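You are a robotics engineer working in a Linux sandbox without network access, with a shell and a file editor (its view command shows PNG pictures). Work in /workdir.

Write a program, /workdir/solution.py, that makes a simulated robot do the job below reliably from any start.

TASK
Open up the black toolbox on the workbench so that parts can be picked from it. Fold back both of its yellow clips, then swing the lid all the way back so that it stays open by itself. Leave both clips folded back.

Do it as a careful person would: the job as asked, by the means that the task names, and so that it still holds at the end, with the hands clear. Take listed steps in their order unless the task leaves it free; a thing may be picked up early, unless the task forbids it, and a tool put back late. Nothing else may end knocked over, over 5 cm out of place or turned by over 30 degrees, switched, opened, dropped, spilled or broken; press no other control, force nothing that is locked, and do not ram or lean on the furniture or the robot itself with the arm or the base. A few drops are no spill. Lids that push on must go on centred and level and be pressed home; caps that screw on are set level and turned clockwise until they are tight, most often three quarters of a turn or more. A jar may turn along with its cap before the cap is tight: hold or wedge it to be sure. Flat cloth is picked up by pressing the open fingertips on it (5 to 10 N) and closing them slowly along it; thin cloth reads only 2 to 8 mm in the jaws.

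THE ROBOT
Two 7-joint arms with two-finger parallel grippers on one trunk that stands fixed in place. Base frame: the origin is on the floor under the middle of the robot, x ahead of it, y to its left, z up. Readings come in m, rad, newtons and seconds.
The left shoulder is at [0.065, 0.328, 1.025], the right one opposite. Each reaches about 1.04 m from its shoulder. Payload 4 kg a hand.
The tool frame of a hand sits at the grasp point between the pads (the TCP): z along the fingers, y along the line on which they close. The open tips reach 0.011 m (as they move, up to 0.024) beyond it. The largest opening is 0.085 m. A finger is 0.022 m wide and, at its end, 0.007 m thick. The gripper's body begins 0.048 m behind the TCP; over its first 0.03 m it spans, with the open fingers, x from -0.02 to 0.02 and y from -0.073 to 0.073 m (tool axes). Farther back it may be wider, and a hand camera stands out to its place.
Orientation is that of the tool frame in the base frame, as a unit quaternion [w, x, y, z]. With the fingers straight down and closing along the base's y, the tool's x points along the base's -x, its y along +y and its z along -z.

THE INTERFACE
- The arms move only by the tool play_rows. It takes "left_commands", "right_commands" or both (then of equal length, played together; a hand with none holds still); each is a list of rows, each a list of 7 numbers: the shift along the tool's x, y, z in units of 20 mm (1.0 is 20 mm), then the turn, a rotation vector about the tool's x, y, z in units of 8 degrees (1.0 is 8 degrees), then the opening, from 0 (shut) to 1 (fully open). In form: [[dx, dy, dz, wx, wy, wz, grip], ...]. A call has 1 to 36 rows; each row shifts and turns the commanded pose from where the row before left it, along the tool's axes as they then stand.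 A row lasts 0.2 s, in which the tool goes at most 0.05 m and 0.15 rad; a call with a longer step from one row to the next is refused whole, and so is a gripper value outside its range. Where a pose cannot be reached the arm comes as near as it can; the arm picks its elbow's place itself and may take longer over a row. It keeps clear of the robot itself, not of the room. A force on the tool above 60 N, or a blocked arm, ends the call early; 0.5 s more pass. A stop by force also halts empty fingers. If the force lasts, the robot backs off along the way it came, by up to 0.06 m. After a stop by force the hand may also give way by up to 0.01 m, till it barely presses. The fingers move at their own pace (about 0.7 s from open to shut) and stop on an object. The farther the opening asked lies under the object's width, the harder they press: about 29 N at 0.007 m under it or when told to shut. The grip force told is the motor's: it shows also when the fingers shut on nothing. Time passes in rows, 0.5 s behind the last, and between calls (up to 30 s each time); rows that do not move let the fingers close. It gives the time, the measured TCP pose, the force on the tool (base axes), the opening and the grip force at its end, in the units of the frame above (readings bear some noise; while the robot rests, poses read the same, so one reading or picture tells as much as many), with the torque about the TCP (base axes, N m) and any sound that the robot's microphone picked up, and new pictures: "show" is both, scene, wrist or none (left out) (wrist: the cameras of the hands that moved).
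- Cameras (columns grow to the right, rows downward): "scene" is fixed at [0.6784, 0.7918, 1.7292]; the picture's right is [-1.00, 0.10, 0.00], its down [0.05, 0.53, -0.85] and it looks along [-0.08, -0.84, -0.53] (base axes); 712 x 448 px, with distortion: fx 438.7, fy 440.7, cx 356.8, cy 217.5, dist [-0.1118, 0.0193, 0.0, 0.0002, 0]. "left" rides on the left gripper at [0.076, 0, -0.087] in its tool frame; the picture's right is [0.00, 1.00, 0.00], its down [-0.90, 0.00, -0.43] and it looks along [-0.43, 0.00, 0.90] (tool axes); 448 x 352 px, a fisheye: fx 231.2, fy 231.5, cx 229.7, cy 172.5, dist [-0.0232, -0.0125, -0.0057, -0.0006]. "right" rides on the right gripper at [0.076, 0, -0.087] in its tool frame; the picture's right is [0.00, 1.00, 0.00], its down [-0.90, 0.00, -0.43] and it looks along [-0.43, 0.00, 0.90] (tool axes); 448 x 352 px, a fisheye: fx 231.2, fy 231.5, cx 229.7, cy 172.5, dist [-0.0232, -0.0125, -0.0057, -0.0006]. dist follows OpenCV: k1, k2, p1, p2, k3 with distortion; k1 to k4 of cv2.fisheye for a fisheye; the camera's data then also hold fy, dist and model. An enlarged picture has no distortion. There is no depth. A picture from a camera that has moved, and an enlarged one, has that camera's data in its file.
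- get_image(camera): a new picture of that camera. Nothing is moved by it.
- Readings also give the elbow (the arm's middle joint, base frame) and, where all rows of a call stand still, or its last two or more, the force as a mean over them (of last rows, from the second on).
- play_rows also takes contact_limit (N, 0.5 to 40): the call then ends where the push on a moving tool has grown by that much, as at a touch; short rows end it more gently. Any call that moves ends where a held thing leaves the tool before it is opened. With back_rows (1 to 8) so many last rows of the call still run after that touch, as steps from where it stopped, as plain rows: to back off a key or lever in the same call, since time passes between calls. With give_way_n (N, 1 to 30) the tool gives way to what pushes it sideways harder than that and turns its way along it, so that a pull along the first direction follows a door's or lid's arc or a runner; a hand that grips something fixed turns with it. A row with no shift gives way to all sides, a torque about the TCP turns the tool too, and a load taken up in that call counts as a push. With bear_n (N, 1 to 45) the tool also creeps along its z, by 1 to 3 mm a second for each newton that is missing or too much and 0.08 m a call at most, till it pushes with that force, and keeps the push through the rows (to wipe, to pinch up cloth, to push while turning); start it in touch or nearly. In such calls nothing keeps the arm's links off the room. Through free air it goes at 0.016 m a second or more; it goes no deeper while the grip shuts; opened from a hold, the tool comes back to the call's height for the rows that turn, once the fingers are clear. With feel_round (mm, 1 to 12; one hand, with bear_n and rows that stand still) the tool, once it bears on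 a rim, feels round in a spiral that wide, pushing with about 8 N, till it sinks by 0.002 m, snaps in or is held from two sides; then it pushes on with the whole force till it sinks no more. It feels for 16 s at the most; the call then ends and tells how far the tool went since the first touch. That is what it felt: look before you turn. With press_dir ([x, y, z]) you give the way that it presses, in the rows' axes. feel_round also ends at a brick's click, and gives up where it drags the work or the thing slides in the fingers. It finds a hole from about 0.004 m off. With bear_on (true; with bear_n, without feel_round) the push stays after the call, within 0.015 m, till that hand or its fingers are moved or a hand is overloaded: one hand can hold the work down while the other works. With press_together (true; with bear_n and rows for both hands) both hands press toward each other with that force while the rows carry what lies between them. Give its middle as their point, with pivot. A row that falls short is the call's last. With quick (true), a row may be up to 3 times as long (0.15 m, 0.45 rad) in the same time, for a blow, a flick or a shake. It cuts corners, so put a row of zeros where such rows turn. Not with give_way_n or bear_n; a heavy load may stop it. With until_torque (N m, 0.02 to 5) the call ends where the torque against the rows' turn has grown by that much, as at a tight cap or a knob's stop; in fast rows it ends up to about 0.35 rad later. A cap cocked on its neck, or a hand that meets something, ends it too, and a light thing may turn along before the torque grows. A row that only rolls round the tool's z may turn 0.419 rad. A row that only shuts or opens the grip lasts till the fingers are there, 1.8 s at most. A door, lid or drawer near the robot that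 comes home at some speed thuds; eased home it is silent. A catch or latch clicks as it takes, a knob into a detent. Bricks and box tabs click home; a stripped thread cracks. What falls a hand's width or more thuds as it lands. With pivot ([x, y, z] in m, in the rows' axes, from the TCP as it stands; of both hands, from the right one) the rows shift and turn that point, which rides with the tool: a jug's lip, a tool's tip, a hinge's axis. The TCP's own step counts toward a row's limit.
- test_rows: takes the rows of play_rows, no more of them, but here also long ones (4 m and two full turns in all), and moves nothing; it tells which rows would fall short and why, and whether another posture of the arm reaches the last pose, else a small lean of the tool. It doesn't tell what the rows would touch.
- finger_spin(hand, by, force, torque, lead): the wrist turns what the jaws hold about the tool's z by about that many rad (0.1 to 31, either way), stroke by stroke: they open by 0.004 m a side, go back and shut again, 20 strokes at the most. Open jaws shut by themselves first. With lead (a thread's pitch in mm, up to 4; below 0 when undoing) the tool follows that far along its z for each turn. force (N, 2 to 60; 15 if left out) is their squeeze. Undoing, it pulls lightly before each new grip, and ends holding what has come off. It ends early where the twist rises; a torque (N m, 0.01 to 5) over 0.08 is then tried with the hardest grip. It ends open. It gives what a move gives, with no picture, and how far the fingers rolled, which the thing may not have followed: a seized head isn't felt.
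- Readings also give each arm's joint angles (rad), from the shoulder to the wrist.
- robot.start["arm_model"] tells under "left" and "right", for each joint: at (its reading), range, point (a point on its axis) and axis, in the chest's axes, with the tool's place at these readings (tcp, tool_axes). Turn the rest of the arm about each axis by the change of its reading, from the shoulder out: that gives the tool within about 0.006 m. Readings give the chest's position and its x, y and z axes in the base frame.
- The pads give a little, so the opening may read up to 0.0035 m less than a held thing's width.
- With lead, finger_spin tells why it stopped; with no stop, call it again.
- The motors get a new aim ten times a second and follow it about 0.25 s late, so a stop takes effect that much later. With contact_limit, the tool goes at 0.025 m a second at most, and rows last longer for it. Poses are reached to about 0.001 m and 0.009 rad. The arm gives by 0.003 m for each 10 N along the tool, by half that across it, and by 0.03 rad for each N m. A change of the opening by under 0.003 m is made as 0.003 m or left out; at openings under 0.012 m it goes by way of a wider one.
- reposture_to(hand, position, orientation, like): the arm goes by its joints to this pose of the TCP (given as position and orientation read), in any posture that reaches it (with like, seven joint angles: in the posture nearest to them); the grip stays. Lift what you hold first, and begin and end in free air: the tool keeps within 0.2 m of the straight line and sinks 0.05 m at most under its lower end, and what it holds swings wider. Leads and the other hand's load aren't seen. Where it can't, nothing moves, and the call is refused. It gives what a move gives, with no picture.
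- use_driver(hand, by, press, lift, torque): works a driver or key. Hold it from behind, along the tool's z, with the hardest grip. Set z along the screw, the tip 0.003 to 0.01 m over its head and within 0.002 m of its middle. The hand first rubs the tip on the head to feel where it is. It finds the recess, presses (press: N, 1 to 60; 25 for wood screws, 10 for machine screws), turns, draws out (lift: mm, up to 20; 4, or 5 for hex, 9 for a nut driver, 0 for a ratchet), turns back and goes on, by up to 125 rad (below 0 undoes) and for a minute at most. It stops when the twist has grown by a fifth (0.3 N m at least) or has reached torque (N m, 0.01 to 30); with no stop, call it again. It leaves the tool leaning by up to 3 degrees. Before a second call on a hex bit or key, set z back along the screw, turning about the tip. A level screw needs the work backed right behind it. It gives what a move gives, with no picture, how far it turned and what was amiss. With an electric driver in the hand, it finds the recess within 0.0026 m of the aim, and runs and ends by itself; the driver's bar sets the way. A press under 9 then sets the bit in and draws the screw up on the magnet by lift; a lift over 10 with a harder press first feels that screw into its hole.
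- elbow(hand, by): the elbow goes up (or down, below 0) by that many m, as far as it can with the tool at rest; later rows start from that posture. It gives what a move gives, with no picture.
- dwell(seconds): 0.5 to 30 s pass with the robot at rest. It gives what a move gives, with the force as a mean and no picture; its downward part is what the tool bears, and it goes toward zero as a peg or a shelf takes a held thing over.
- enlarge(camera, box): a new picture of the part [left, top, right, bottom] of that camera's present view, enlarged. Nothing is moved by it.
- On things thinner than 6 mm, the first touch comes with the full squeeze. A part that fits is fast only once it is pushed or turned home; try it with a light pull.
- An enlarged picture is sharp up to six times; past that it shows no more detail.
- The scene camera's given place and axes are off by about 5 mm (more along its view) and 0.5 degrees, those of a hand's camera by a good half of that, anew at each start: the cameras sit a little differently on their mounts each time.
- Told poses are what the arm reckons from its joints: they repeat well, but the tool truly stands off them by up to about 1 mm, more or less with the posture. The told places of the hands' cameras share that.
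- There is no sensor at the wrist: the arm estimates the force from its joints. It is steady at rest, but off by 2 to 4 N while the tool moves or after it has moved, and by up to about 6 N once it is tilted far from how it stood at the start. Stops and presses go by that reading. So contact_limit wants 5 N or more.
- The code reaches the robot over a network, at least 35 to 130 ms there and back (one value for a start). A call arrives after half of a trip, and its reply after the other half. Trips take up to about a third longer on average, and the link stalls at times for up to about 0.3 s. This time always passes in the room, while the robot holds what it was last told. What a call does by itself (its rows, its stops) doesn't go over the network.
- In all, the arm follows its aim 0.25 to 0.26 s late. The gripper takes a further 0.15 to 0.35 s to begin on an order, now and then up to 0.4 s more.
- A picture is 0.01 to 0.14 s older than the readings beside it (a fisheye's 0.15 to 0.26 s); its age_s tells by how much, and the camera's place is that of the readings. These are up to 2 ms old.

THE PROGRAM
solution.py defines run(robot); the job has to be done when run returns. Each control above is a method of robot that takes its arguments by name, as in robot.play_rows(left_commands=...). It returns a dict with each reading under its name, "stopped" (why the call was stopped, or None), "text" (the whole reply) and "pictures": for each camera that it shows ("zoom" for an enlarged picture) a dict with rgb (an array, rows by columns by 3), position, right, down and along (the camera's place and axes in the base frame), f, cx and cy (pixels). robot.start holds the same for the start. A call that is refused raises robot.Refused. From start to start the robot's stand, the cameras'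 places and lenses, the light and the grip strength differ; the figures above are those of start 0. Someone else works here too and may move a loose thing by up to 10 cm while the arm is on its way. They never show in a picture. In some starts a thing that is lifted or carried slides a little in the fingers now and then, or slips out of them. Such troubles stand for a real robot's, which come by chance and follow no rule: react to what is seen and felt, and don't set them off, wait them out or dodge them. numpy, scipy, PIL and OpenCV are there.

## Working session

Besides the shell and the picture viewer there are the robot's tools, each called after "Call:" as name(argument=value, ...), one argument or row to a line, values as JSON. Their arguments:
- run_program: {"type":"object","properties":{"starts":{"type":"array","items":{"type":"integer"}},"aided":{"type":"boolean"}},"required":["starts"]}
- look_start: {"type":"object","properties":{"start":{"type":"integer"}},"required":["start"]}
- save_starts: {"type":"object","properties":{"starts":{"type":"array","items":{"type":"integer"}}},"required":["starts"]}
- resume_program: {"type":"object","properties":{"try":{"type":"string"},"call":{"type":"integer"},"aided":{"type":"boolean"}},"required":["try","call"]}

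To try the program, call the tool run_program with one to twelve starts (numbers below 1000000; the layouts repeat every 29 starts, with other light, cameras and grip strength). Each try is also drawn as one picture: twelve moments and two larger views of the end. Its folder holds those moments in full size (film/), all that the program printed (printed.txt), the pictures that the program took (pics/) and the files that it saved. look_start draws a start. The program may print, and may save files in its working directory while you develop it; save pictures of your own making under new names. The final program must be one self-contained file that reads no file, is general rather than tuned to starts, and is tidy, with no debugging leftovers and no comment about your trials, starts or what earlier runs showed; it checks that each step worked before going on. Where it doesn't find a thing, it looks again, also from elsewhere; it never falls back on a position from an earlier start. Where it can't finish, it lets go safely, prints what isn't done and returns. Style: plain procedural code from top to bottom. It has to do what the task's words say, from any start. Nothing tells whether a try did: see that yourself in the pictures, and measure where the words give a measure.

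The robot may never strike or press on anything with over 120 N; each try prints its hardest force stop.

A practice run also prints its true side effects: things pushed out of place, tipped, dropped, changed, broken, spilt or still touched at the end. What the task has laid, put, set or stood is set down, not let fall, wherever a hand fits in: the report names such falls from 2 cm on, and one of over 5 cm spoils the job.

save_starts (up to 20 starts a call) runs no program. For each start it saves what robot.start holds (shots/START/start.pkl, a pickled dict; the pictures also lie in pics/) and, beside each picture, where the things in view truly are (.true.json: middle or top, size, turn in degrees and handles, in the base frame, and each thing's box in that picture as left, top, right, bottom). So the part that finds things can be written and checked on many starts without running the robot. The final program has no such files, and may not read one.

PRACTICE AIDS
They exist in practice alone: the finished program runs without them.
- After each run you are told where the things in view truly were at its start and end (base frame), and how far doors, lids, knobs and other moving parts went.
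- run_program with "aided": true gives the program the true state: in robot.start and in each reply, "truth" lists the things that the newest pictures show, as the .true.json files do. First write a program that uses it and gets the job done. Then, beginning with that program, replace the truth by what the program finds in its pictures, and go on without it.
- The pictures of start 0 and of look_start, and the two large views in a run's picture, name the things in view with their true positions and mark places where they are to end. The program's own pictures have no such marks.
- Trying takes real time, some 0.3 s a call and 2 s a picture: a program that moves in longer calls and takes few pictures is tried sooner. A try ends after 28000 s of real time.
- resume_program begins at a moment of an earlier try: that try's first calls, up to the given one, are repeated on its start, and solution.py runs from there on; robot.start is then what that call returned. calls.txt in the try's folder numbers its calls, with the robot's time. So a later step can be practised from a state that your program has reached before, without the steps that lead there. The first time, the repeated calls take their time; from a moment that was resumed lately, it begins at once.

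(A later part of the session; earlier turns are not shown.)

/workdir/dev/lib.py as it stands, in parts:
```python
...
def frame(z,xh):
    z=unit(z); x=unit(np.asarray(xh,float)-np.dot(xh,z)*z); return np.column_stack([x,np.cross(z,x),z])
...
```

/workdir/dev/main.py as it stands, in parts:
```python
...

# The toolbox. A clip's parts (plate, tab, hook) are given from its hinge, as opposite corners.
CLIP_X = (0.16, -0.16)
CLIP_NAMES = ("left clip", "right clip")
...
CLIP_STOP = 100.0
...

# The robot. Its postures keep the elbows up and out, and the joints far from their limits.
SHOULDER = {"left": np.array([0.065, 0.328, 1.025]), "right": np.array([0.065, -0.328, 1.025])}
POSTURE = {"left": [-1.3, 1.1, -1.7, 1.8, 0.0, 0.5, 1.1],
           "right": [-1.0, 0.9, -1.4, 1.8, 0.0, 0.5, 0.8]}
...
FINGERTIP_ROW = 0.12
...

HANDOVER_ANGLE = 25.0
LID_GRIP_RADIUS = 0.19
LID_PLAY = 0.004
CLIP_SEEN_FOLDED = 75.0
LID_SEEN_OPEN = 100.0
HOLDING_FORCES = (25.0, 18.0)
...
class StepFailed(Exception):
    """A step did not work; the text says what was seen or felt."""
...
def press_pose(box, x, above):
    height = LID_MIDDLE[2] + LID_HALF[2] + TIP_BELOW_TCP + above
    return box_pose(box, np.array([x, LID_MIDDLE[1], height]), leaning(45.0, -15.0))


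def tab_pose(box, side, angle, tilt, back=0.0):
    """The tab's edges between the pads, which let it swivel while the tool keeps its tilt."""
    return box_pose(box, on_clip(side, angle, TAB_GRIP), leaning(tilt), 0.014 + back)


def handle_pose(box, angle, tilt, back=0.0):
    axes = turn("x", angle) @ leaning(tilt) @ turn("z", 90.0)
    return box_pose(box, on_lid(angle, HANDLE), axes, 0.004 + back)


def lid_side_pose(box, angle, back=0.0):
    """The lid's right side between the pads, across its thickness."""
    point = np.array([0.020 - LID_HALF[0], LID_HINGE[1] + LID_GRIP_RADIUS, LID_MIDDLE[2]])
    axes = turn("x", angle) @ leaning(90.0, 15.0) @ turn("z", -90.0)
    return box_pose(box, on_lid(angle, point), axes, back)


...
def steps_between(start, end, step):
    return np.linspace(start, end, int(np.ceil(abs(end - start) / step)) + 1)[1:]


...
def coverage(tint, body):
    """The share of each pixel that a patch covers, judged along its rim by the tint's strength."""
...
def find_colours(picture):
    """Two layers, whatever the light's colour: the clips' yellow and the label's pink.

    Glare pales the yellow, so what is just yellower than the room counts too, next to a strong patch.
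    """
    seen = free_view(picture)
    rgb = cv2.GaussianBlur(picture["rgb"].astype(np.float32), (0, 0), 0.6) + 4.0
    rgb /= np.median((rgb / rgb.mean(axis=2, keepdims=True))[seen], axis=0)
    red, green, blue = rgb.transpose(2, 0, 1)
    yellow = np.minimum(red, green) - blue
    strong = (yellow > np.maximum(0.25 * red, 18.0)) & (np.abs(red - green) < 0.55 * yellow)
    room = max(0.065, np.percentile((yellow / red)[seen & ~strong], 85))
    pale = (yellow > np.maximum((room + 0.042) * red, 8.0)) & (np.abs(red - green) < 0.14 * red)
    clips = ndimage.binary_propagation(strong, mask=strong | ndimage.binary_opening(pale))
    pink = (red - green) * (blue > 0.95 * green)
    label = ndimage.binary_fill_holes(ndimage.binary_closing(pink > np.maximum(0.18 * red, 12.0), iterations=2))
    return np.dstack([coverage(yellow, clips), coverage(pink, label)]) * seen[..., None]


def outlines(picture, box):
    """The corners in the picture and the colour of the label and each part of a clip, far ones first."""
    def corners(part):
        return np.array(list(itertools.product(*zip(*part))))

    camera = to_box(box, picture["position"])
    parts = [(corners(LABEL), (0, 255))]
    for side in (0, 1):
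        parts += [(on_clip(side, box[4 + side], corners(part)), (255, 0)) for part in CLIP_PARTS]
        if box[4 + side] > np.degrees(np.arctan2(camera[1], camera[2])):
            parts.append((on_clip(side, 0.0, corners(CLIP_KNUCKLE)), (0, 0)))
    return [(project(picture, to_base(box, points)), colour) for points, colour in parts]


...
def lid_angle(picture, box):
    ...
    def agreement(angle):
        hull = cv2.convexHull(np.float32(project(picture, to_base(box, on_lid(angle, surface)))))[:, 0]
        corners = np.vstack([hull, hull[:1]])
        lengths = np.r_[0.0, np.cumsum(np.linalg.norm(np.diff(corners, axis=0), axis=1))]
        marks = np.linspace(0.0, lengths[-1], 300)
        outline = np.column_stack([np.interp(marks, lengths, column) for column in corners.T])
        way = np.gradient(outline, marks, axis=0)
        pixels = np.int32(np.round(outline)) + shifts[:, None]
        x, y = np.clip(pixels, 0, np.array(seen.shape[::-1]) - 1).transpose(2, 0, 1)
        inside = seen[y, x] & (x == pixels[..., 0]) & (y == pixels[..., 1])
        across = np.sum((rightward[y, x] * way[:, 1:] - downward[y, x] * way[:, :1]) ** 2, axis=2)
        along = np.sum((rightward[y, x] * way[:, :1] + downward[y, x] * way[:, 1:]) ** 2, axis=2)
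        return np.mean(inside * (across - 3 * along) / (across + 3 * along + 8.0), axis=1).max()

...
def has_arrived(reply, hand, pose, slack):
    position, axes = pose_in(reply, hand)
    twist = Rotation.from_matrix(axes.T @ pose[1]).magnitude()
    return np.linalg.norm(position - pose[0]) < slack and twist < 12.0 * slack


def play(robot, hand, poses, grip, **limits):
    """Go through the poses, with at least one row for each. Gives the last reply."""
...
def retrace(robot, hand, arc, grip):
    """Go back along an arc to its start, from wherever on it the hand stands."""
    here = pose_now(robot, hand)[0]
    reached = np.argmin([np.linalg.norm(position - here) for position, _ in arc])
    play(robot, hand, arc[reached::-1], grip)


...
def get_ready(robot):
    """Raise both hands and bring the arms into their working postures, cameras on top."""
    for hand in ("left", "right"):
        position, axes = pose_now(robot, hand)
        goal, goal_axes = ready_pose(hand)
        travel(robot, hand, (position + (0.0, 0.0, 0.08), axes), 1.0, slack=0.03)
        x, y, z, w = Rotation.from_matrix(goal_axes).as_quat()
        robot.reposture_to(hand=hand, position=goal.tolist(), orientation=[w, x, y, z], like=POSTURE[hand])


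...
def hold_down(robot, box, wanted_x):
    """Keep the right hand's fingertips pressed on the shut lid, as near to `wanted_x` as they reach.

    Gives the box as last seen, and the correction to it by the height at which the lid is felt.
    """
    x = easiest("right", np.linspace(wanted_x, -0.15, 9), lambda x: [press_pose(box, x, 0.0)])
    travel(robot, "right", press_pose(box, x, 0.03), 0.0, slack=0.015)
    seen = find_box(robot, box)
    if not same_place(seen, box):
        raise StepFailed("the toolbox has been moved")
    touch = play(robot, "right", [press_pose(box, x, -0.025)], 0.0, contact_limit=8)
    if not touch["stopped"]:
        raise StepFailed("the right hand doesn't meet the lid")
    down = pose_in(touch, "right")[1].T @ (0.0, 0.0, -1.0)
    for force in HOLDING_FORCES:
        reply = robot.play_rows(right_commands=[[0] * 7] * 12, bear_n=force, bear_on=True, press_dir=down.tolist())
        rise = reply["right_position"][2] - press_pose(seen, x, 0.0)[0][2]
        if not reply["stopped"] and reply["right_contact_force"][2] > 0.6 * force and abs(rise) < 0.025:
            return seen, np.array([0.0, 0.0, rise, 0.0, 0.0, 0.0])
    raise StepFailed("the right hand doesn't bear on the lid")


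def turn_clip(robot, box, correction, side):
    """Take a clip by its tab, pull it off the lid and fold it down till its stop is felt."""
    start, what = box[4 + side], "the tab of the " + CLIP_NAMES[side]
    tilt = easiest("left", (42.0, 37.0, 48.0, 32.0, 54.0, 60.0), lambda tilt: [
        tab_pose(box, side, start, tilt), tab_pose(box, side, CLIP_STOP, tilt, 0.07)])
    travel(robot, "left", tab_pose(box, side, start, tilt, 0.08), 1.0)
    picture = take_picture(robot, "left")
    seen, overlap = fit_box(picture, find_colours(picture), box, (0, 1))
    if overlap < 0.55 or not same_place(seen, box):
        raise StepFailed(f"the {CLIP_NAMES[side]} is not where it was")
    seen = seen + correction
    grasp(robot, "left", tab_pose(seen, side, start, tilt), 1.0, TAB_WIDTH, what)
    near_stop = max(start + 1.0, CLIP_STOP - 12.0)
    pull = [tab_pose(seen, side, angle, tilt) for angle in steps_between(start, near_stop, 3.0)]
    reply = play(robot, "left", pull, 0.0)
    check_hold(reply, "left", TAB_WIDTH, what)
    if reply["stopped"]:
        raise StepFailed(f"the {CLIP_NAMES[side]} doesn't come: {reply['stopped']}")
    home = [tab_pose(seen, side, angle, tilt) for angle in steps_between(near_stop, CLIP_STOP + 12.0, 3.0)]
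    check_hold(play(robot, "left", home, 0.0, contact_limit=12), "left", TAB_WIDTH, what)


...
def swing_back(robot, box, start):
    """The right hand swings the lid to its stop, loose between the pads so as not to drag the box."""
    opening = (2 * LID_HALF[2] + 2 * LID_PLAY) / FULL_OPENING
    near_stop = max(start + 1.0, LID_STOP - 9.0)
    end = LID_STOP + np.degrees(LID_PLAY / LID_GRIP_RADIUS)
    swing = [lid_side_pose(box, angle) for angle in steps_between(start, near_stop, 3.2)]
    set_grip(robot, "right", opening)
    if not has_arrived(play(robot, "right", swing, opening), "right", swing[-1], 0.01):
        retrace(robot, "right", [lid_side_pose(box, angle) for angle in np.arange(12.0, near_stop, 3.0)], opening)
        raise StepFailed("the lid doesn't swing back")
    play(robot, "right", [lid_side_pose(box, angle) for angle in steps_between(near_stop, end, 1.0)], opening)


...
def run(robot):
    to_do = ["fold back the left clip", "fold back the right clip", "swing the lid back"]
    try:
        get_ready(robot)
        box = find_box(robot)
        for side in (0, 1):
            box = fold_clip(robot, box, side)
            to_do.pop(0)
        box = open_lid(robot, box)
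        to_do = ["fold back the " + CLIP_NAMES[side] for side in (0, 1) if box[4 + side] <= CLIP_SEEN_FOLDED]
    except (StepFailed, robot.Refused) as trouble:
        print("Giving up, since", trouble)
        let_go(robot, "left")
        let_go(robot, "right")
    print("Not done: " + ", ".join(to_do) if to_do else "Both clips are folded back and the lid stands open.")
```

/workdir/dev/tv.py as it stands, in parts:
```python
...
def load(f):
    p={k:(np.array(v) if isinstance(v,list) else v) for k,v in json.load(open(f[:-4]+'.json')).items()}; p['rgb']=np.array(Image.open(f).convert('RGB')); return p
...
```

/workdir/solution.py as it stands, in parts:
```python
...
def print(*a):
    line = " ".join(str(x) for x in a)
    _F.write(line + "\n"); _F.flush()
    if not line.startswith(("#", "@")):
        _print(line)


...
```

```bash
cd /workdir && python3 - <<'EOF'
s=open('dev/main.py').read()
def rep(old,new):
    global s
    assert s.count(old)==1,(s.count(old),old); s=s.replace(old,new)
rep('''# The toolbox. A clip's parts (plate, tab, hook) are given from its hinge, as opposite corners.
''','''# The toolbox, in the box frame. The label on its front and a clip's parts (plate, tab, hook) are
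# given by opposite corners; all that belongs to a clip is measured from that clip's hinge.
''')
rep('''# The robot. Its postures keep the elbows up and out, and the joints far from their limits.
''','''# The robot. Its postures keep the elbows up and out, and the joints far from their limits.
# FINGERTIP_ROW is how far below a hand camera's axis the fingers begin, in focal lengths.
''')
rep('''HANDOVER_ANGLE = 25.0
''','''# The way of working. From LID_SEEN_OPEN on, the lid's own weight lays it on its stop.
HANDOVER_ANGLE = 25.0
''')
rep('LID_SEEN_OPEN = 100.0','LID_SEEN_OPEN = 97.0')
rep('''    home = [tab_pose(seen, side, angle, tilt) for angle in steps_between(near_stop, CLIP_STOP + 12.0, 3.0)]
''','''    home = [tab_pose(seen, side, angle, tilt) for angle in steps_between(near_stop, CLIP_STOP + 18, 3.0)]
''')
rep('''        robot.reposture_to(hand=hand, position=goal.tolist(), orientation=[w, x, y, z], like=POSTURE[hand])
''','''        reply = robot.reposture_to(hand=hand, position=goal.tolist(), orientation=[w, x, y, z],
                                   like=POSTURE[hand])
        if not has_arrived(reply, hand, (goal, goal_axes), 0.03):
            raise StepFailed(f"the {hand} arm doesn't come into its working posture")
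''')
rep('''    label = ndimage.binary_fill_holes(ndimage.binary_closing(pink > np.maximum(0.18 * red, 12.0), iterations=2))
    return np.dstack([coverage(yellow, clips), coverage(pink, label)]) * seen[..., None]
''','''    label = ndimage.binary_closing(pink > np.maximum(0.18 * red, 12.0), iterations=2)
    label = ndimage.binary_fill_holes(label)
    return np.dstack([coverage(yellow, clips), coverage(pink, label)]) * seen[..., None]
''')
rep('''        reply = robot.play_rows(right_commands=[[0] * 7] * 12, bear_n=force, bear_on=True, press_dir=down.tolist())
        rise = reply["right_position"][2] - press_pose(seen, x, 0.0)[0][2]
        if not reply["stopped"] and reply["right_contact_force"][2] > 0.6 * force and abs(rise) < 0.025:
''','''        reply = robot.play_rows(right_commands=[[0] * 7] * 12, bear_n=force, bear_on=True,
                                press_dir=down.tolist())
        rise = reply["right_position"][2] - press_pose(seen, x, 0.0)[0][2]
        if not reply["stopped"] and reply["right_contact_force"][2] > 0.6 * force and abs(rise) < 0.025:
''')
rep('''        retrace(robot, "right", [lid_side_pose(box, angle) for angle in np.arange(12.0, near_stop, 3.0)], opening)
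''','''        way_down = [lid_side_pose(box, angle) for angle in np.arange(12.0, near_stop, 3.0)]
        retrace(robot, "right", way_down, opening)
''')
rep('''    play(robot, "right", [lid_side_pose(box, angle) for angle in steps_between(near_stop, end, 1.0)], opening)
''','''    ease_home = [lid_side_pose(box, angle) for angle in steps_between(near_stop, end, 1.0)]
    play(robot, "right", ease_home, opening)
''')
rep('''        to_do = ["fold back the " + CLIP_NAMES[side] for side in (0, 1) if box[4 + side] <= CLIP_SEEN_FOLDED]
''','''        to_do = ["fold back the " + name for name, angle in zip(CLIP_NAMES, box[4:])
                 if angle <= CLIP_SEEN_FOLDED]
''')
rep('''    print("Not done: " + ", ".join(to_do) if to_do else "Both clips are folded back and the lid stands open.")
''','''    if to_do:
        print("Not done:", ", ".join(to_do))
    else:
        print("Both clips are folded back and the lid stands open.")
''')
open('dev/main.py','w').write(s)
EOF
cat > dev/build.sh <<'EOF'
grep -v -E '^    (lid_angle\.scores|locate_box\.overlap) = ' dev/main.py > solution.py
EOF
sh dev/build.sh; diff dev/main.py solution.py; awk 'length>105{print FILENAME": "FNR": "length}' solution.py; python3 -m pyflakes solution.py 2>&1 | head; for c in $(grep -oE '^[A-Z_]+ =' solution.py | tr -d ' ='); do n=$(grep -c "\b$c\b" solution.py); [ $n -lt 2 ] && echo unused $c; done; for f in $(grep -oP '^def \K\w+' solution.py); do n=$(grep -c "\b$f\b" solution.py); [ $n -lt 2 ] && echo unused $f; done; python3 -c "import solution"; wc solution.py; grep -n -i -E "truth|start [0-9]|trial|debug|open\(" solution.py
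```

```text
296d295
<     locate_box.overlap = overlap
329d327
<     lid_angle.scores = scores
solution.py: 252: 106
python3.13: No module named pyflakes
unused run
  618  3394 28051 solution.py
```

```bash
cd /workdir && sed -i 's/"""The corners in the picture and the colour of the label and each part of a clip, far ones first."""/"""The corners in the picture and the colour of the label and of each clip part, far ones first."""/' dev/main.py && sed -i 's/ - 3 \* along) \/ (across + 3 \* along + 8.0)/ - 3 * along) \/ (across + 3 * along + 8.0)/' dev/main.py && sh dev/build.sh && sed -n 250,253p solution.py && sed -n '/the steps$/,$p' solution.py | sed -n '1,85p'
```

```text
    nudges = np.diag([0.001, 0.001, 0.001, 0.4, 1.5, 1.5])[list(free)]
    for blur in (5, 5, 5, 3, 3, 2, 2, 1, 1, 1):
        slopes = np.array([misfit(box + nudge, blur) - misfit(box - nudge, blur) for nudge in nudges]) / 2
        damping = 0.003 * np.eye(len(nudges))
# ---------------------------------------------------------------- the steps

def get_ready(robot):
    """Raise both hands and bring the arms into their working postures, cameras on top."""
    for hand in ("left", "right"):
        position, axes = pose_now(robot, hand)
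        goal, goal_axes = ready_pose(hand)
        travel(robot, hand, (position + (0.0, 0.0, 0.08), axes), 1.0, slack=0.03)
        x, y, z, w = Rotation.from_matrix(goal_axes).as_quat()
        reply = robot.reposture_to(hand=hand, position=goal.tolist(), orientation=[w, x, y, z],
                                   like=POSTURE[hand])
        if not has_arrived(reply, hand, (goal, goal_axes), 0.03):
            raise StepFailed(f"the {hand} arm doesn't come into its working posture")


def hints(robot, box):
    """Places to look: where the box just was, then what the scene camera and the left hand see."""
    yield box
    yield locate_box(take_picture(robot, "scene"), 0.4)
    for heading in (-45.0, -10.0, -80.0, 25.0):
        travel(robot, "left", ready_pose("left", 70.0, heading), 1.0, slack=0.05)
        yield locate_box(take_picture(robot, "left"), 0.4)


def find_box(robot, box=None):
    """Measure the box and its clips with the left hand's camera, from in front."""
    for hint in hints(robot, box):
        for _ in range(3):
            if hint is None:
                break
            travel(robot, "left", clip_view_pose(hint), 1.0, slack=0.03)
            found = locate_box(take_picture(robot, "left"), 0.65)
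            if found is not None and same_place(found, hint):
                return found
            hint = found
    raise StepFailed("the toolbox's two clips are not to be seen")


def hold_down(robot, box, wanted_x):
    """Keep the right hand's fingertips pressed on the shut lid, as near to `wanted_x` as they reach.

    Gives the box as last seen, and the correction to it by the height at which the lid is felt.
    """
    x = easiest("right", np.linspace(wanted_x, -0.15, 9), lambda x: [press_pose(box, x, 0.0)])
    travel(robot, "right", press_pose(box, x, 0.03), 0.0, slack=0.015)
    seen = find_box(robot, box)
    if not same_place(seen, box):
        raise StepFailed("the toolbox has been moved")
    touch = play(robot, "right", [press_pose(box, x, -0.025)], 0.0, contact_limit=8)
    if not touch["stopped"]:
        raise StepFailed("the right hand doesn't meet the lid")
    down = pose_in(touch, "right")[1].T @ (0.0, 0.0, -1.0)
    for force in HOLDING_FORCES:
        reply = robot.play_rows(right_commands=[[0] * 7] * 12, bear_n=force, bear_on=True,
                                press_dir=down.tolist())
        rise = reply["right_position"][2] - press_pose(seen, x, 0.0)[0][2]
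        if not reply["stopped"] and reply["right_contact_force"][2] > 0.6 * force and abs(rise) < 0.025:
            return seen, np.array([0.0, 0.0, rise, 0.0, 0.0, 0.0])
    raise StepFailed("the right hand doesn't bear on the lid")


def turn_clip(robot, box, correction, side):
    """Take a clip by its tab, pull it off the lid and fold it down till its stop is felt."""
    start, what = box[4 + side], "the tab of the " + CLIP_NAMES[side]
    tilt = easiest("left", (42.0, 37.0, 48.0, 32.0, 54.0, 60.0), lambda tilt: [
        tab_pose(box, side, start, tilt), tab_pose(box, side, CLIP_STOP, tilt, 0.07)])
    travel(robot, "left", tab_pose(box, side, start, tilt, 0.08), 1.0)
    picture = take_picture(robot, "left")
    seen, overlap = fit_box(picture, find_colours(picture), box, (0, 1))
    if overlap < 0.55 or not same_place(seen, box):
        raise StepFailed(f"the {CLIP_NAMES[side]} is not where it was")
    seen = seen + correction
    grasp(robot, "left", tab_pose(seen, side, start, tilt), 1.0, TAB_WIDTH, what)
    near_stop = max(start + 1.0, CLIP_STOP - 12.0)
    pull = [tab_pose(seen, side, angle, tilt) for angle in steps_between(start, near_stop, 3.0)]
    reply = play(robot, "left", pull, 0.0)
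    check_hold(reply, "left", TAB_WIDTH, what)
    if reply["stopped"]:
        raise StepFailed(f"the {CLIP_NAMES[side]} doesn't come: {reply['stopped']}")
    home = [tab_pose(seen, side, angle, tilt) for angle in steps_between(near_stop, CLIP_STOP + 18, 3.0)]
    check_hold(play(robot, "left", home, 0.0, contact_limit=12), "left", TAB_WIDTH, what)


def fold_clip(robot, box, side):
    """Fold one clip back, and see that it is. Gives the box as it then stands."""
```

Call:
run_program(
  starts=[101,102,103,104,105,106,107,108,109,110,111,112],
)

```text
start 101: the program ran to its end; ended at 238 s after 122 calls; force stops 0; side effects: none; picture: runs/019_start101/film.png
truly, at the start (base frame, m): near toolbox left clip middle [0.733, 0.201, 0.995], turned to 0.0 degrees (shut 0.0, open 100.0); near toolbox right clip middle [0.506, -0.026, 0.995], turned to 0.0 degrees (shut 0.0, open 100.0); near toolbox lid middle [0.728, -0.021, 1.031], turned to -0.0 degrees (shut 0.0, open 105.0)
truly, at the end (base frame, m): near toolbox left clip middle [0.716, 0.228, 0.931], turned to 100.0 degrees (shut 0.0, open 100.0); near toolbox right clip middle [0.488, 0.004, 0.931], turned to 100.0 degrees (shut 0.0, open 100.0); near toolbox lid middle [0.875, -0.164, 1.129], turned to 105.0 degrees (shut 0.0, open 105.0)
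truly, parts that move: near toolbox left clip turns from 0 (shut) to 100 (open) degrees: 0 at the start, 0 to 100 on the way, 100 at the end; near toolbox right clip turns from 0 (shut) to 100 (open) degrees: 0 at the start, 0 to 100 on the way, 100 at the end; near toolbox lid turns from 0 (shut) to 105 (open) degrees: -0 at the start, -0 to 105 on the way, 105 at the end
Both clips are folded back and the lid stands open.

start 102: the program ran to its end; ended at 247 s after 122 calls; force stops 0; side effects: none; picture: runs/019_start102/film.png
truly, at the start (base frame, m): near toolbox left clip middle [0.768, 0.165, 0.995], turned to 0.0 degrees (shut 0.0, open 100.0); near toolbox right clip middle [0.542, -0.061, 0.995], turned to 0.0 degrees (shut 0.0, open 100.0); near toolbox lid middle [0.763, -0.056, 1.031], turned to -0.0 degrees (shut 0.0, open 105.0)
truly, at the end (base frame, m): near toolbox left clip middle [0.752, 0.192, 0.931], turned to 100.0 degrees (shut 0.0, open 100.0); near toolbox right clip middle [0.523, -0.033, 0.931], turned to 100.0 degrees (shut 0.0, open 100.0); near toolbox lid middle [0.912, -0.199, 1.129], turned to 105.0 degrees (shut 0.0, open 105.0)
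truly, parts that move: near toolbox left clip turns from 0 (shut) to 100 (open) degrees: 0 at the start, 0 to 100 on the way, 100 at the end; near toolbox right clip turns from 0 (shut) to 100 (open) degrees: 0 at the start, 0 to 100 on the way, 100 at the end; near toolbox lid turns from 0 (shut) to 105 (open) degrees: -0 at the start, -0 to 105 on the way, 105 at the end
Both clips are folded back and the lid stands open.

start 103: the program ran to its end; ended at 246 s after 122 calls; force stops 0; side effects: none; picture: runs/019_start103/film.png
truly, at the start (base frame, m): near toolbox left clip middle [0.733, 0.201, 0.995], turned to 0.0 degrees (shut 0.0, open 100.0); near toolbox right clip middle [0.506, -0.026, 0.995], turned to 0.0 degrees (shut 0.0, open 100.0); near toolbox lid middle [0.728, -0.021, 1.031], turned to -0.0 degrees (shut 0.0, open 105.0)
truly, at the end (base frame, m): near toolbox left clip middle [0.711, 0.226, 0.931], turned to 100.0 degrees (shut 0.0, open 100.0); near toolbox right clip middle [0.485, -0.001, 0.931], turned to 100.0 degrees (shut 0.0, open 100.0); near toolbox lid middle [0.875, -0.164, 1.129], turned to 105.0 degrees (shut 0.0, open 105.0)
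truly, parts that move: near toolbox left clip turns from 0 (shut) to 100 (open) degrees: 0 at the start, 0 to 100 on the way, 100 at the end; near toolbox right clip turns from 0 (shut) to 100 (open) degrees: 0 at the start, 0 to 100 on the way, 100 at the end; near toolbox lid turns from 0 (shut) to 105 (open) degrees: -0 at the start, -0 to 105 on the way, 105 at the end
Both clips are folded back and the lid stands open.

start 104: the program ran to its end; ended at 242 s after 126 calls; force stops 0; side effects: none; picture: runs/019_start104/film.png
truly, at the start (base frame, m): near toolbox left clip middle [0.768, 0.165, 0.995], turned to 0.0 degrees (shut 0.0, open 100.0); near toolbox right clip middle [0.542, -0.061, 0.995], turned to 0.0 degrees (shut 0.0, open 100.0); near toolbox lid middle [0.763, -0.056, 1.031], turned to -0.0 degrees (shut 0.0, open 105.0)
truly, at the end (base frame, m): near toolbox left clip middle [0.746, 0.188, 0.931], turned to 100.0 degrees (shut 0.0, open 100.0); near toolbox right clip middle [0.52, -0.039, 0.931], turned to 100.0 degrees (shut 0.0, open 100.0); near toolbox lid middle [0.91, -0.201, 1.129], turned to 105.0 degrees (shut 0.0, open 105.0)
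truly, parts that move: near toolbox left clip turns from 0 (shut) to 100 (open) degrees: 0 at the start, 0 to 100 on the way, 100 at the end; near toolbox right clip turns from 0 (shut) to 100 (open) degrees: 0 at the start, 0 to 100 on the way, 100 at the end; near toolbox lid turns from 0 (shut) to 105 (open) degrees: -0 at the start, -0 to 105 on the way, 105 at the end
Both clips are folded back and the lid stands open.

start 105: the program ran to its end; ended at 244 s after 126 calls; force stops 0; side effects: none; picture: runs/019_start105/film.png
truly, at the start (base frame, m): near toolbox left clip middle [0.733, 0.201, 0.995], turned to 0.0 degrees (shut 0.0, open 100.0); near toolbox right clip middle [0.506, -0.026, 0.995], turned to 0.0 degrees (shut 0.0, open 100.0); near toolbox lid middle [0.728, -0.021, 1.031], turned to -0.0 degrees (shut 0.0, open 105.0)
truly, at the end (base frame, m): near toolbox left clip middle [0.713, 0.23, 0.931], turned to 100.0 degrees (shut 0.0, open 100.0); near toolbox right clip middle [0.485, 0.005, 0.931], turned to 100.0 degrees (shut 0.0, open 100.0); near toolbox lid middle [0.874, -0.16, 1.129], turned to 105.0 degrees (shut 0.0, open 105.0)
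truly, parts that move: near toolbox left clip turns from 0 (shut) to 100 (open) degrees: 0 at the start, 0 to 100 on the way, 100 at the end; near toolbox right clip turns from 0 (shut) to 100 (open) degrees: 0 at the start, 0 to 100 on the way, 100 at the end; near toolbox lid turns from 0 (shut) to 105 (open) degrees: -0 at the start, -0 to 105 on the way, 105 at the end
Both clips are folded back and the lid stands open.

start 106: the program ran to its end; ended at 234 s after 122 calls; force stops 0; side effects: none; picture: runs/019_start106/film.png
truly, at the start (base frame, m): near toolbox left clip middle [0.768, 0.165, 0.995], turned to 0.0 degrees (shut 0.0, open 100.0); near toolbox right clip middle [0.542, -0.061, 0.995], turned to 0.0 degrees (shut 0.0, open 100.0); near toolbox lid middle [0.763, -0.056, 1.031], turned to -0.0 degrees (shut 0.0, open 105.0)
truly, at the end (base frame, m): near toolbox left clip middle [0.747, 0.191, 0.931], turned to 100.0 degrees (shut 0.0, open 100.0); near toolbox right clip middle [0.52, -0.034, 0.931], turned to 100.0 degrees (shut 0.0, open 100.0); near toolbox lid middle [0.908, -0.2, 1.129], turned to 105.0 degrees (shut 0.0, open 105.0)
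truly, parts that move: near toolbox left clip turns from 0 (shut) to 100 (open) degrees: 0 at the start, 0 to 100 on the way, 100 at the end; near toolbox right clip turns from 0 (shut) to 100 (open) degrees: 0 at the start, 0 to 100 on the way, 100 at the end; near toolbox lid turns from 0 (shut) to 105 (open) degrees: -0 at the start, -0 to 105 on the way, 105 at the end
Both clips are folded back and the lid stands open.

start 107: the program ran to its end; ended at 249 s after 122 calls; force stops 0; side effects: none; picture: runs/019_start107/film.png
truly, at the start (base frame, m): near toolbox left clip middle [0.733, 0.201, 0.995], turned to 0.0 degrees (shut 0.0, open 100.0); near toolbox right clip middle [0.506, -0.026, 0.995], turned to 0.0 degrees (shut 0.0, open 100.0); near toolbox lid middle [0.728, -0.021, 1.031], turned to -0.0 degrees (shut 0.0, open 105.0)
truly, at the end (base frame, m): near toolbox left clip middle [0.711, 0.229, 0.931], turned to 100.0 degrees (shut 0.0, open 100.0); near toolbox right clip middle [0.485, 0.003, 0.931], turned to 100.0 degrees (shut 0.0, open 100.0); near toolbox lid middle [0.875, -0.16, 1.129], turned to 105.0 degrees (shut 0.0, open 105.0)
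truly, parts that move: near toolbox left clip turns from 0 (shut) to 100 (open) degrees: 0 at the start, 0 to 100 on the way, 100 at the end; near toolbox right clip turns from 0 (shut) to 100 (open) degrees: 0 at the start, 0 to 100 on the way, 100 at the end; near toolbox lid turns from 0 (shut) to 105 (open) degrees: -0 at the start, -0 to 105 on the way, 105 at the end
Both clips are folded back and the lid stands open.

start 108: the program ran to its end; ended at 241 s after 122 calls; force stops 0; side effects: none; picture: runs/019_start108/film.png
truly, at the start (base frame, m): near toolbox left clip middle [0.768, 0.165, 0.995], turned to 0.0 degrees (shut 0.0, open 100.0); near toolbox right clip middle [0.542, -0.061, 0.995], turned to 0.0 degrees (shut 0.0, open 100.0); near toolbox lid middle [0.763, -0.056, 1.031], turned to -0.0 degrees (shut 0.0, open 105.0)
truly, at the end (base frame, m): near toolbox left clip middle [0.748, 0.189, 0.931], turned to 100.0 degrees (shut 0.0, open 100.0); near toolbox right clip middle [0.522, -0.037, 0.931], turned to 100.0 degrees (shut 0.0, open 100.0); near toolbox lid middle [0.912, -0.201, 1.129], turned to 105.0 degrees (shut 0.0, open 105.0)
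truly, parts that move: near toolbox left clip turns from 0 (shut) to 100 (open) degrees: 0 at the start, 0 to 100 on the way, 100 at the end; near toolbox right clip turns from 0 (shut) to 100 (open) degrees: 0 at the start, 0 to 100 on the way, 100 at the end; near toolbox lid turns from 0 (shut) to 105 (open) degrees: -0 at the start, -0 to 105 on the way, 105 at the end
Both clips are folded back and the lid stands open.

start 109: the program ran to its end; ended at 237 s after 123 calls; force stops 0; side effects: none; picture: runs/019_start109/film.png
truly, at the start (base frame, m): near toolbox left clip middle [0.733, 0.201, 0.995], turned to 0.0 degrees (shut 0.0, open 100.0); near toolbox right clip middle [0.506, -0.026, 0.995], turned to 0.0 degrees (shut 0.0, open 100.0); near toolbox lid middle [0.728, -0.021, 1.031], turned to -0.0 degrees (shut 0.0, open 105.0)
truly, at the end (base frame, m): near toolbox left clip middle [0.71, 0.228, 0.931], turned to 100.0 degrees (shut 0.0, open 100.0); near toolbox right clip middle [0.482, 0.003, 0.931], turned to 100.0 degrees (shut 0.0, open 100.0); near toolbox lid middle [0.871, -0.162, 1.129], turned to 105.0 degrees (shut 0.0, open 105.0)
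truly, parts that move: near toolbox left clip turns from 0 (shut) to 100 (open) degrees: 0 at the start, 0 to 100 on the way, 100 at the end; near toolbox right clip turns from 0 (shut) to 100 (open) degrees: 0 at the start, 0 to 100 on the way, 100 at the end; near toolbox lid turns from 0 (shut) to 105 (open) degrees: -0 at the start, -0 to 105 on the way, 105 at the end
Both clips are folded back and the lid stands open.

start 110: the program ran to its end; ended at 242 s after 126 calls; force stops 0; side effects: none; picture: runs/019_start110/film.png
truly, at the start (base frame, m): near toolbox left clip middle [0.768, 0.165, 0.995], turned to 0.0 degrees (shut 0.0, open 100.0); near toolbox right clip middle [0.542, -0.061, 0.995], turned to 0.0 degrees (shut 0.0, open 100.0); near toolbox lid middle [0.763, -0.056, 1.031], turned to -0.0 degrees (shut 0.0, open 105.0)
truly, at the end (base frame, m): near toolbox left clip middle [0.745, 0.188, 0.931], turned to 100.0 degrees (shut 0.0, open 100.0); near toolbox right clip middle [0.52, -0.038, 0.931], turned to 100.0 degrees (shut 0.0, open 100.0); near toolbox lid middle [0.91, -0.201, 1.129], turned to 105.0 degrees (shut 0.0, open 105.0)
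truly, parts that move: near toolbox left clip turns from 0 (shut) to 100 (open) degrees: 0 at the start, 0 to 100 on the way, 100 at the end; near toolbox right clip turns from 0 (shut) to 100 (open) degrees: 0 at the start, 0 to 100 on the way, 100 at the end; near toolbox lid turns from 0 (shut) to 105 (open) degrees: -0 at the start, -0 to 105 on the way, 105 at the end
Both clips are folded back and the lid stands open.

start 111: the program ran to its end; ended at 374 s after 220 calls; force stops 0; side effects: toolbox lid was not taken as far as it goes; picture: runs/019_start111/film.png
truly, at the start (base frame, m): near toolbox left clip middle [0.733, 0.201, 0.995], turned to 0.0 degrees (shut 0.0, open 100.0); near toolbox right clip middle [0.506, -0.026, 0.995], turned to 0.0 degrees (shut 0.0, open 100.0); near toolbox lid middle [0.728, -0.021, 1.031], turned to -0.0 degrees (shut 0.0, open 105.0)
truly, at the end (base frame, m): near toolbox left clip middle [0.711, 0.233, 0.931], turned to 100.0 degrees (shut 0.0, open 100.0); near toolbox right clip middle [0.486, 0.006, 0.931], turned to 100.0 degrees (shut 0.0, open 100.0); near toolbox lid middle [0.73, -0.011, 1.031], turned to -0.0 degrees (shut 0.0, open 105.0)
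truly, parts that move: near toolbox left clip turns from 0 (shut) to 100 (open) degrees: 0 at the start, 0 to 100 on the way, 100 at the end; near toolbox right clip turns from 0 (shut) to 100 (open) degrees: 0 at the start, 0 to 100 on the way, 100 at the end; near toolbox lid turns from 0 (shut) to 105 (open) degrees: -0 at the start, -0 to -0 on the way, -0 at the end
Looking again, since the left hand can't reach its place
Looking again, since the left hand can't reach its place
Looking again, since the left hand can't reach its place
Looking again, since the left hand can't reach its place
Looking again, since the left hand can't reach its place
Giving up, since the lid stands at 0 degrees
Not done: swing the lid back

start 112: the program ran to its end; ended at 237 s after 122 calls; force stops 0; side effects: none; picture: runs/019_start112/film.png
truly, at the start (base frame, m): near toolbox left clip middle [0.768, 0.165, 0.995], turned to 0.0 degrees (shut 0.0, open 100.0); near toolbox right clip middle [0.542, -0.061, 0.995], turned to 0.0 degrees (shut 0.0, open 100.0); near toolbox lid middle [0.763, -0.056, 1.031], turned to -0.0 degrees (shut 0.0, open 105.0)
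truly, at the end (base frame, m): near toolbox left clip middle [0.746, 0.188, 0.931], turned to 100.0 degrees (shut 0.0, open 100.0); near toolbox right clip middle [0.52, -0.038, 0.931], turned to 100.0 degrees (shut 0.0, open 100.0); near toolbox lid middle [0.91, -0.201, 1.129], turned to 105.0 degrees (shut 0.0, open 105.0)
truly, parts that move: near toolbox left clip turns from 0 (shut) to 100 (open) degrees: 0 at the start, 0 to 100 on the way, 100 at the end; near toolbox right clip turns from 0 (shut) to 100 (open) degrees: 0 at the start, 0 to 100 on the way, 100 at the end; near toolbox lid turns from 0 (shut) to 105 (open) degrees: -0 at the start, -0 to 105 on the way, 105 at the end
Both clips are folded back and the lid stands open.
```

```bash
cd /workdir && cp solution.py dev/clean_v1.py && cat dev/main.py dev/hook.py > solution.py
```

```text
(no output)
```

Call:
run_program(
  starts=[111],
  aided=true,
)

```text
start 111: the program ran to its end; ended at 235 s after 122 calls; force stops 0; side effects: none; picture: runs/020_start111/film.png
truly, at the start (base frame, m): near toolbox left clip middle [0.733, 0.201, 0.995], turned to 0.0 degrees (shut 0.0, open 100.0); near toolbox right clip middle [0.506, -0.026, 0.995], turned to 0.0 degrees (shut 0.0, open 100.0); near toolbox lid middle [0.728, -0.021, 1.031], turned to -0.0 degrees (shut 0.0, open 105.0)
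truly, at the end (base frame, m): near toolbox left clip middle [0.714, 0.233, 0.931], turned to 100.0 degrees (shut 0.0, open 100.0); near toolbox right clip middle [0.487, 0.007, 0.931], turned to 100.0 degrees (shut 0.0, open 100.0); near toolbox lid middle [0.877, -0.156, 1.129], turned to 105.0 degrees (shut 0.0, open 105.0)
truly, parts that move: near toolbox left clip turns from 0 (shut) to 100 (open) degrees: 0 at the start, 0 to 100 on the way, 100 at the end; near toolbox right clip turns from 0 (shut) to 100 (open) degrees: 0 at the start, 0 to 100 on the way, 100 at the end; near toolbox lid turns from 0 (shut) to 105 (open) degrees: -0 at the start, -0 to 105 on the way, 105 at the end
Both clips are folded back and the lid stands open.
```

View /workdir/runs/019_start111/film.png

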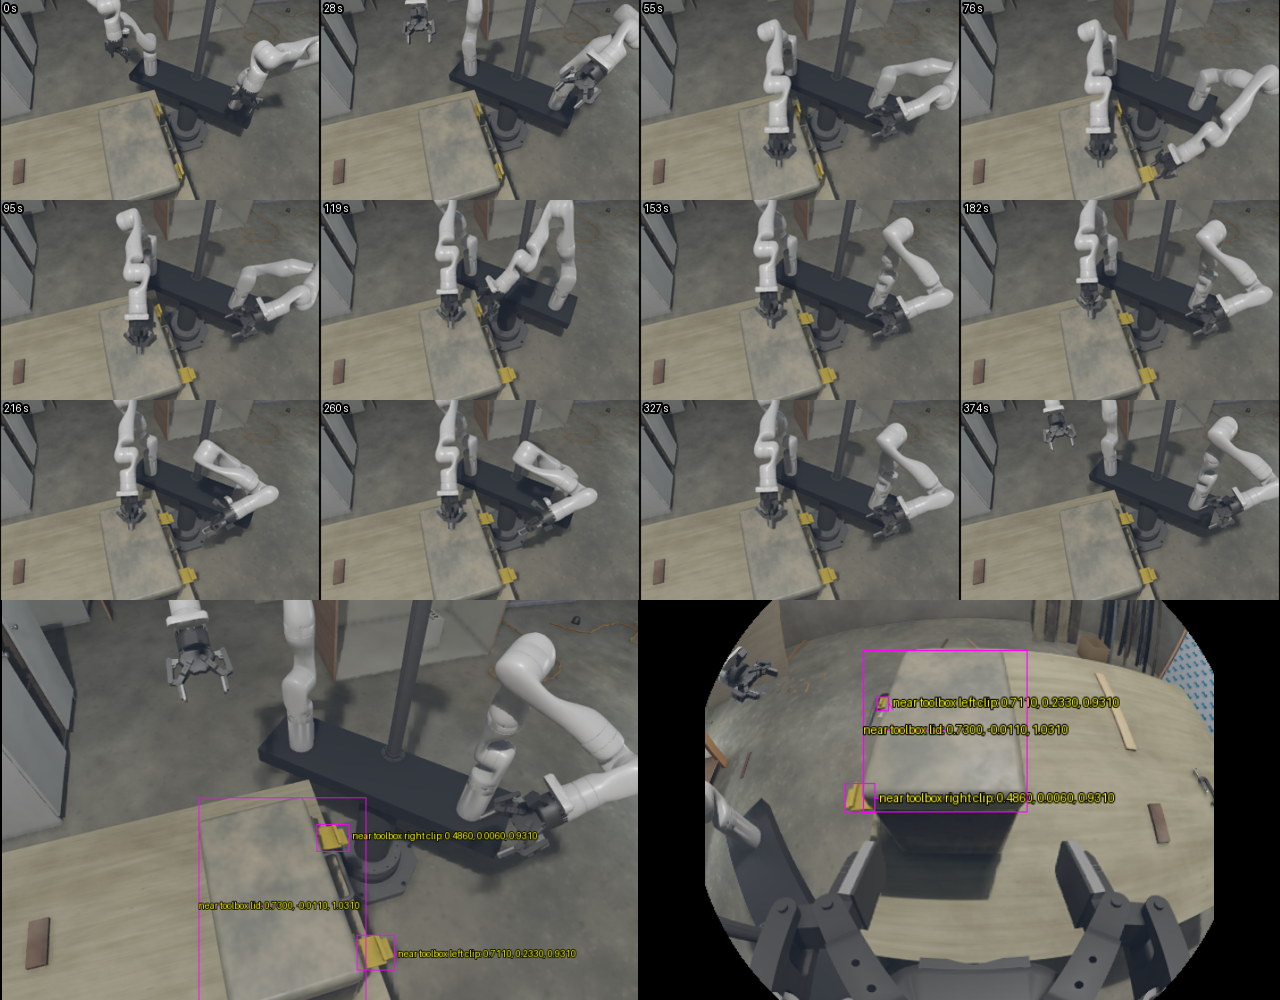

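```bash
cd /workdir && sed -n '44,100p' runs/019_start111/calls.txt | tr '\n' ';' | cut -c1-1500; echo; cat dev/kin.py | head -60; python3 - <<'EOF'
import pickle,numpy as np
d=pickle.load(open('shots/0/start.pkl','rb'))
m=d['arm_model']['left']
print(type(m), m.keys() if isinstance(m,dict) else '')
for j in m['joints']: print(j)
EOF
```

```text
44 91.0 s get_image;45 95.1 s dwell;46 96.9 s play_rows;47 98.0 s dwell;48 98.9 s play_rows;49 99.9 s dwell;50 100.0 s get_image;51 104.0 s dwell;52 106.2 s play_rows;53 109.1 s play_rows;54 110.1 s dwell;55 113.3 s play_rows;56 114.3 s dwell;57 114.4 s get_image;58 115.5 s dwell;59 119.3 s play_rows;60 121.2 s play_rows;61 122.2 s dwell;62 123.2 s dwell;63 129.6 s play_rows;64 130.6 s dwell;65 132.7 s play_rows;66 133.7 s dwell;67 134.9 s play_rows;68 136.8 s play_rows;69 137.8 s dwell;70 139.8 s play_rows;71 140.8 s dwell;72 143.9 s play_rows;73 145.0 s dwell;74 145.0 s get_image;75 150.3 s dwell;76 151.4 s play_rows;77 152.5 s dwell;78 153.2 s play_rows;79 154.3 s dwell;80 154.3 s get_image;81 157.8 s dwell;82 160.0 s play_rows;83 162.9 s play_rows;84 163.9 s dwell;85 167.4 s play_rows;86 168.4 s dwell;87 169.2 s play_rows;88 170.2 s dwell;89 170.9 s play_rows;90 172.0 s dwell;91 173.3 s play_rows;92 174.2 s play_rows;93 175.3 s dwell;94 177.2 s play_rows;95 178.2 s dwell;96 180.6 s play_rows;97 181.6 s dwell;98 181.7 s get_image;99 184.3 s dwell;100 187.0 s play_rows;

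import numpy as np,pickle,sys
sys.path.insert(0,'/workdir/dev')
from lib import *
D0=pickle.load(open('/workdir/shots/0/start.pkl','rb'))
AM=D0['arm_model']; CH=np.array([0,0,1.0247])
def fk(hand,q,full=False):
    m=AM[hand]; R=np.eye(3); t=np.zeros(3); pts=[];axs=[]
    for a,p,d in zip(m['axis'],m['point'],np.array(q)-np.array(m['at'])):
        a=np.array(a);p=np.array(p)
        pts.append(R@p+t+CH); axs.append(R@a)
        K=np.array([[0,-a[2],a[1]],[a[2],0,-a[0]],[-a[1],a[0],0]])/np.linalg.norm(a)
        Q=np.eye(3)+np.sin(d)*K+(1-np.cos(d))*K@K
        t=t+R@(p-Q@p); R=R@Q
    p=R@np.array(m['tcp'])+t+CH; T=R@np.array(m['tool_axes']).T
    return (p,T,np.array(pts),np.array(axs)) if full else (p,T)
def ik(hand,p,R,q0,it=60):
    q=np.array(q0,float); lo,hi=np.array(AM[hand]['range']).T
    for i in range(it):
        pp,T,pts,axs=fk(hand,q,True)
        e=np.r_[p-pp,0.3*Rot.from_matrix(R@T.T).as_rotvec()]
        if np.linalg.norm(e)<2e-4: break
        J=np.vstack([np.cross(axs,pp-pts).T,0.3*axs.T])
        free=np.ones(7,bool)
        for _ in range(3):
            Jf=J*free
            dq=Jf.T@np.linalg.solve(Jf@Jf.T+1e-4*np.eye(6),e)
            bad=((q+dq>hi-.03)&(dq>0))|((q+dq<lo+.03)&(dq<0))
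            if not (bad&free).any(): break
            free&=~bad
        dq*=min(1,0.3/max(np.abs(dq).max(),1e-9))
        q=np.clip(q+dq,lo+.03,hi-.03)
    return q,np.linalg.norm(e)
def track(hand,q,poses,verbose=True):
    p,R=fk(hand,q)
    for P,Q in poses:
        rv=Rot.from_matrix(R.T@Q).as_rotvec(); n=max(1,int(np.ceil(max(np.linalg.norm(P-p)/0.03,np.linalg.norm(rv)/0.1)))); worst=0
        for i in range(1,n+1):
            q,e=ik(hand,p+(P-p)*i/n,R@Rot.from_rotvec(rv*i/n).as_matrix(),q); worst=max(worst,e)
        p,R=P,Q
        if verbose:
            pts=fk(hand,q,True)[2]
            print(hand,np.round(S.B.T@(P-S.O),3),'err %.4f'%worst,np.round(q,2),'elbow',np.round(S.B.T@(pts[3]-S.O),2),'wrist',np.round(S.B.T@(pts[5]-S.O),2))
    return q
def press2(u,z,t=45,n=-0.14):
    t=np.radians(t); return W([u,n,z],[np.sin(t),0,-np.cos(t)],UP)
def summ(hand,q,poses,tag,pr=True):
    p,R=fk(hand,q); Q=[];worst=0;E=[];D=[]
    for P,T in poses:
        rv=Rot.from_matrix(R.T@T).as_rotvec(); n=max(1,int(np.ceil(max(np.linalg.norm(P-p)/0.03,np.linalg.norm(rv)/0.1))))
        for i in range(1,n+1):
            q,e=ik(hand,p+(P-p)*i/n,R@Rot.from_rotvec(rv*i/n).as_matrix(),q); worst=max(worst,e); Q.append(q); pts=fk(hand,q,True)[2]; E.append(pts[3]); D.append(np.linalg.norm(pts[5]-pts[1]))
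        p,R=P,T
    Q=np.array(Q);E=np.array(E)
    if pr: print('%-6s %.3f'%(tag,worst),' '.join('%.1f..%.1f'%(a,b) for a,b in zip(Q.min(0),Q.max(0))),'el z>%.2f y %.2f..%.2f'%(E[:,2].min(),E[:,1].min(),E[:,1].max()),'d %.2f..%.2f'%(min(D),max(D)))
    return q
def nearest(hand,p,R,like,it=40):
    like=np.array(like,float); q,e=ik(hand,p,R,like)
    for i in range(it):
        pp,T,pts,axs=fk(hand,q,True); J=np.vstack([np.cross(axs,pp-pts).T,0.3*axs.T]); N=np.linalg.svd(J)[2][-1]
        d=N@(like-q)
<class 'dict'> dict_keys(['at', 'range', 'point', 'axis', 'slides', 'tcp', 'tool_axes'])Traceback (most recent call last):
  File "<stdin>", line 5, in <module>
KeyError: 'joints'
```

```bash
cd /workdir && cat > dev/post.py <<'EOF'
import sys,re,numpy as np
hand=sys.argv[1]
for d in sys.argv[2:]:
    print('==',d)
    for l in open(d+'/log.txt'):
        m=re.match(r'# (\d+) (\d+)s (\S*) (\w) (\d+) (\[[^\]]*\]).* q (\[[^\]]*\])',l)
        if m and m.group(4)==hand and 'set_grip' not in l: print(m.group(1),m.group(3)[-22:],m.group(6),m.group(7))
EOF
python3 dev/post.py l runs/020_start111
```

```text
== runs/020_start111
3 get_ready>travel [0.374 0.335 1.21 ] [ 2.  -0.5  1.2  1.3  0.5  2.   2.5]
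4 get_ready [0.485 0.328 1.325] [-2.1  0.4 -2.2  1.5 -0.1  1.   0.6]
12 find_box>travel [0.06  0.279 0.15 ] [-1.6  0.9 -1.7  2.   0.   0.6  1.1]
18 find_box>travel [0.06  0.28  0.151] [-1.6  0.9 -1.7  2.   0.   0.7  1.1]
25 turn_clip>travel [0.161 0.081 0.158] [-0.7  0.7 -1.1  1.3  0.2  0.9  0.7]
29 turn_clip>grasp [0.159 0.029 0.099] [-0.6  0.8 -1.   1.3  0.2  0.7  0.6]
33 fold_clip>turn_clip [ 0.157  0.1   -0.002] [-0.8  0.8 -1.   1.7  0.2  0.4  0.7]
35 fold_clip>turn_clip [ 0.159  0.092 -0.021] [-0.7  0.9 -1.   1.6  0.2  0.4  0.7]
38 fold_clip>let_go [0.158 0.139 0.03 ] [-0.9  0.8 -1.1  1.7  0.2  0.5  0.8]
42 find_box>travel [0.058 0.28  0.151] [-1.6  0.9 -1.7  2.   0.   0.7  1. ]
48 find_box>travel [0.059 0.28  0.151] [-1.7  0.9 -1.8  2.   0.   0.6  1. ]
55 turn_clip>travel [-0.16   0.076  0.163] [-1.4 -0.2 -1.8  1.8 -0.6  0.8  0.7]
59 turn_clip>grasp [-0.16  0.03  0.1 ] [-1.7 -0.4 -2.   1.8 -0.9  0.7  0.9]
63 fold_clip>turn_clip [-0.157  0.101  0.   ] [-1.9 -0.3 -2.2  2.2 -1.4  0.5  1.6]
65 fold_clip>turn_clip [-0.158  0.094 -0.022] [-1.9 -0.4 -2.2  2.2 -1.6  0.5  1.7]
68 fold_clip>let_go [-0.162  0.136  0.034] [-1.7 -0.2 -2.   2.2 -1.   0.4  1.2]
72 find_box>travel [0.058 0.28  0.152] [-1.7  0.4 -1.3  2.  -0.8  0.9  1.9]
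78 find_box>travel [0.06 0.28 0.15] [-1.7  0.4 -1.3  2.  -0.8  0.9  1.9]
85 e_and_hand_over>travel [-0.     0.077  0.103] [-1.   0.9 -1.4  2.2 -0.2 -0.3  2.6]
87 se_and_hand_over>grasp [0.002 0.031 0.085] [-0.8  0.9 -1.3  2.1 -0.1 -0.3  2.6]
95 id>raise_and_hand_over [ 0.001 -0.013  0.214] [-0.2  0.4 -0.7  1.4 -0.1  0.7  2.1]
104 e_and_hand_over>let_go [-0.     0.035  0.264] [-0.4  0.3 -0.7  1.4 -0.2  0.9  2.2]
106 e_and_hand_over>travel [0.06  0.28  0.151] [-1.1  0.2 -0.5  2.  -1.   1.2  2.1]
116 find_box>travel [0.06  0.28  0.151] [-1.1  0.2 -0.5  2.  -1.   1.2  2.1]
```

```bash
cd /workdir && python3 - <<'EOF'
import pickle,numpy as np
np.set_printoptions(suppress=True,precision=3,linewidth=200)
d=pickle.load(open('shots/0/start.pkl','rb'))
print(np.array(d['arm_model']['left']['range']).T)
EOF
cat > dev/probe.py <<'EOF'


def run(robot):
    np.set_printoptions(suppress=True, precision=2, linewidth=200)
    def show(tag, r):
        print(tag, np.array(r["left_position"]), "q", np.array(r["left_joint angles"]), "elbow", np.array(r["left_elbow"]), r["stopped"],
              [l[:160] for l in r["text"].split("\n") if not l.startswith(("left_", "right_", "chest", "time_s"))])
    show("now", robot.start)
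    box = np.array([0.6225, 0.0955, 0.950, 45.0, 100, 100])
    r = play(robot, "left", [handle_pose(box, 0.0, 70.0, 0.05)], 0.6)
    show("to handle", r); print(handle_pose(box, 0.0, 70.0, 0.05)[0])
EOF
cat dev/main.py dev/probe.py > solution.py
```

```text
[[-3.054 -2.199 -3.054  0.035 -3.054 -2.042 -3.054]
 [ 3.054  2.199  3.054  2.531  3.054  2.042  3.054]]
```

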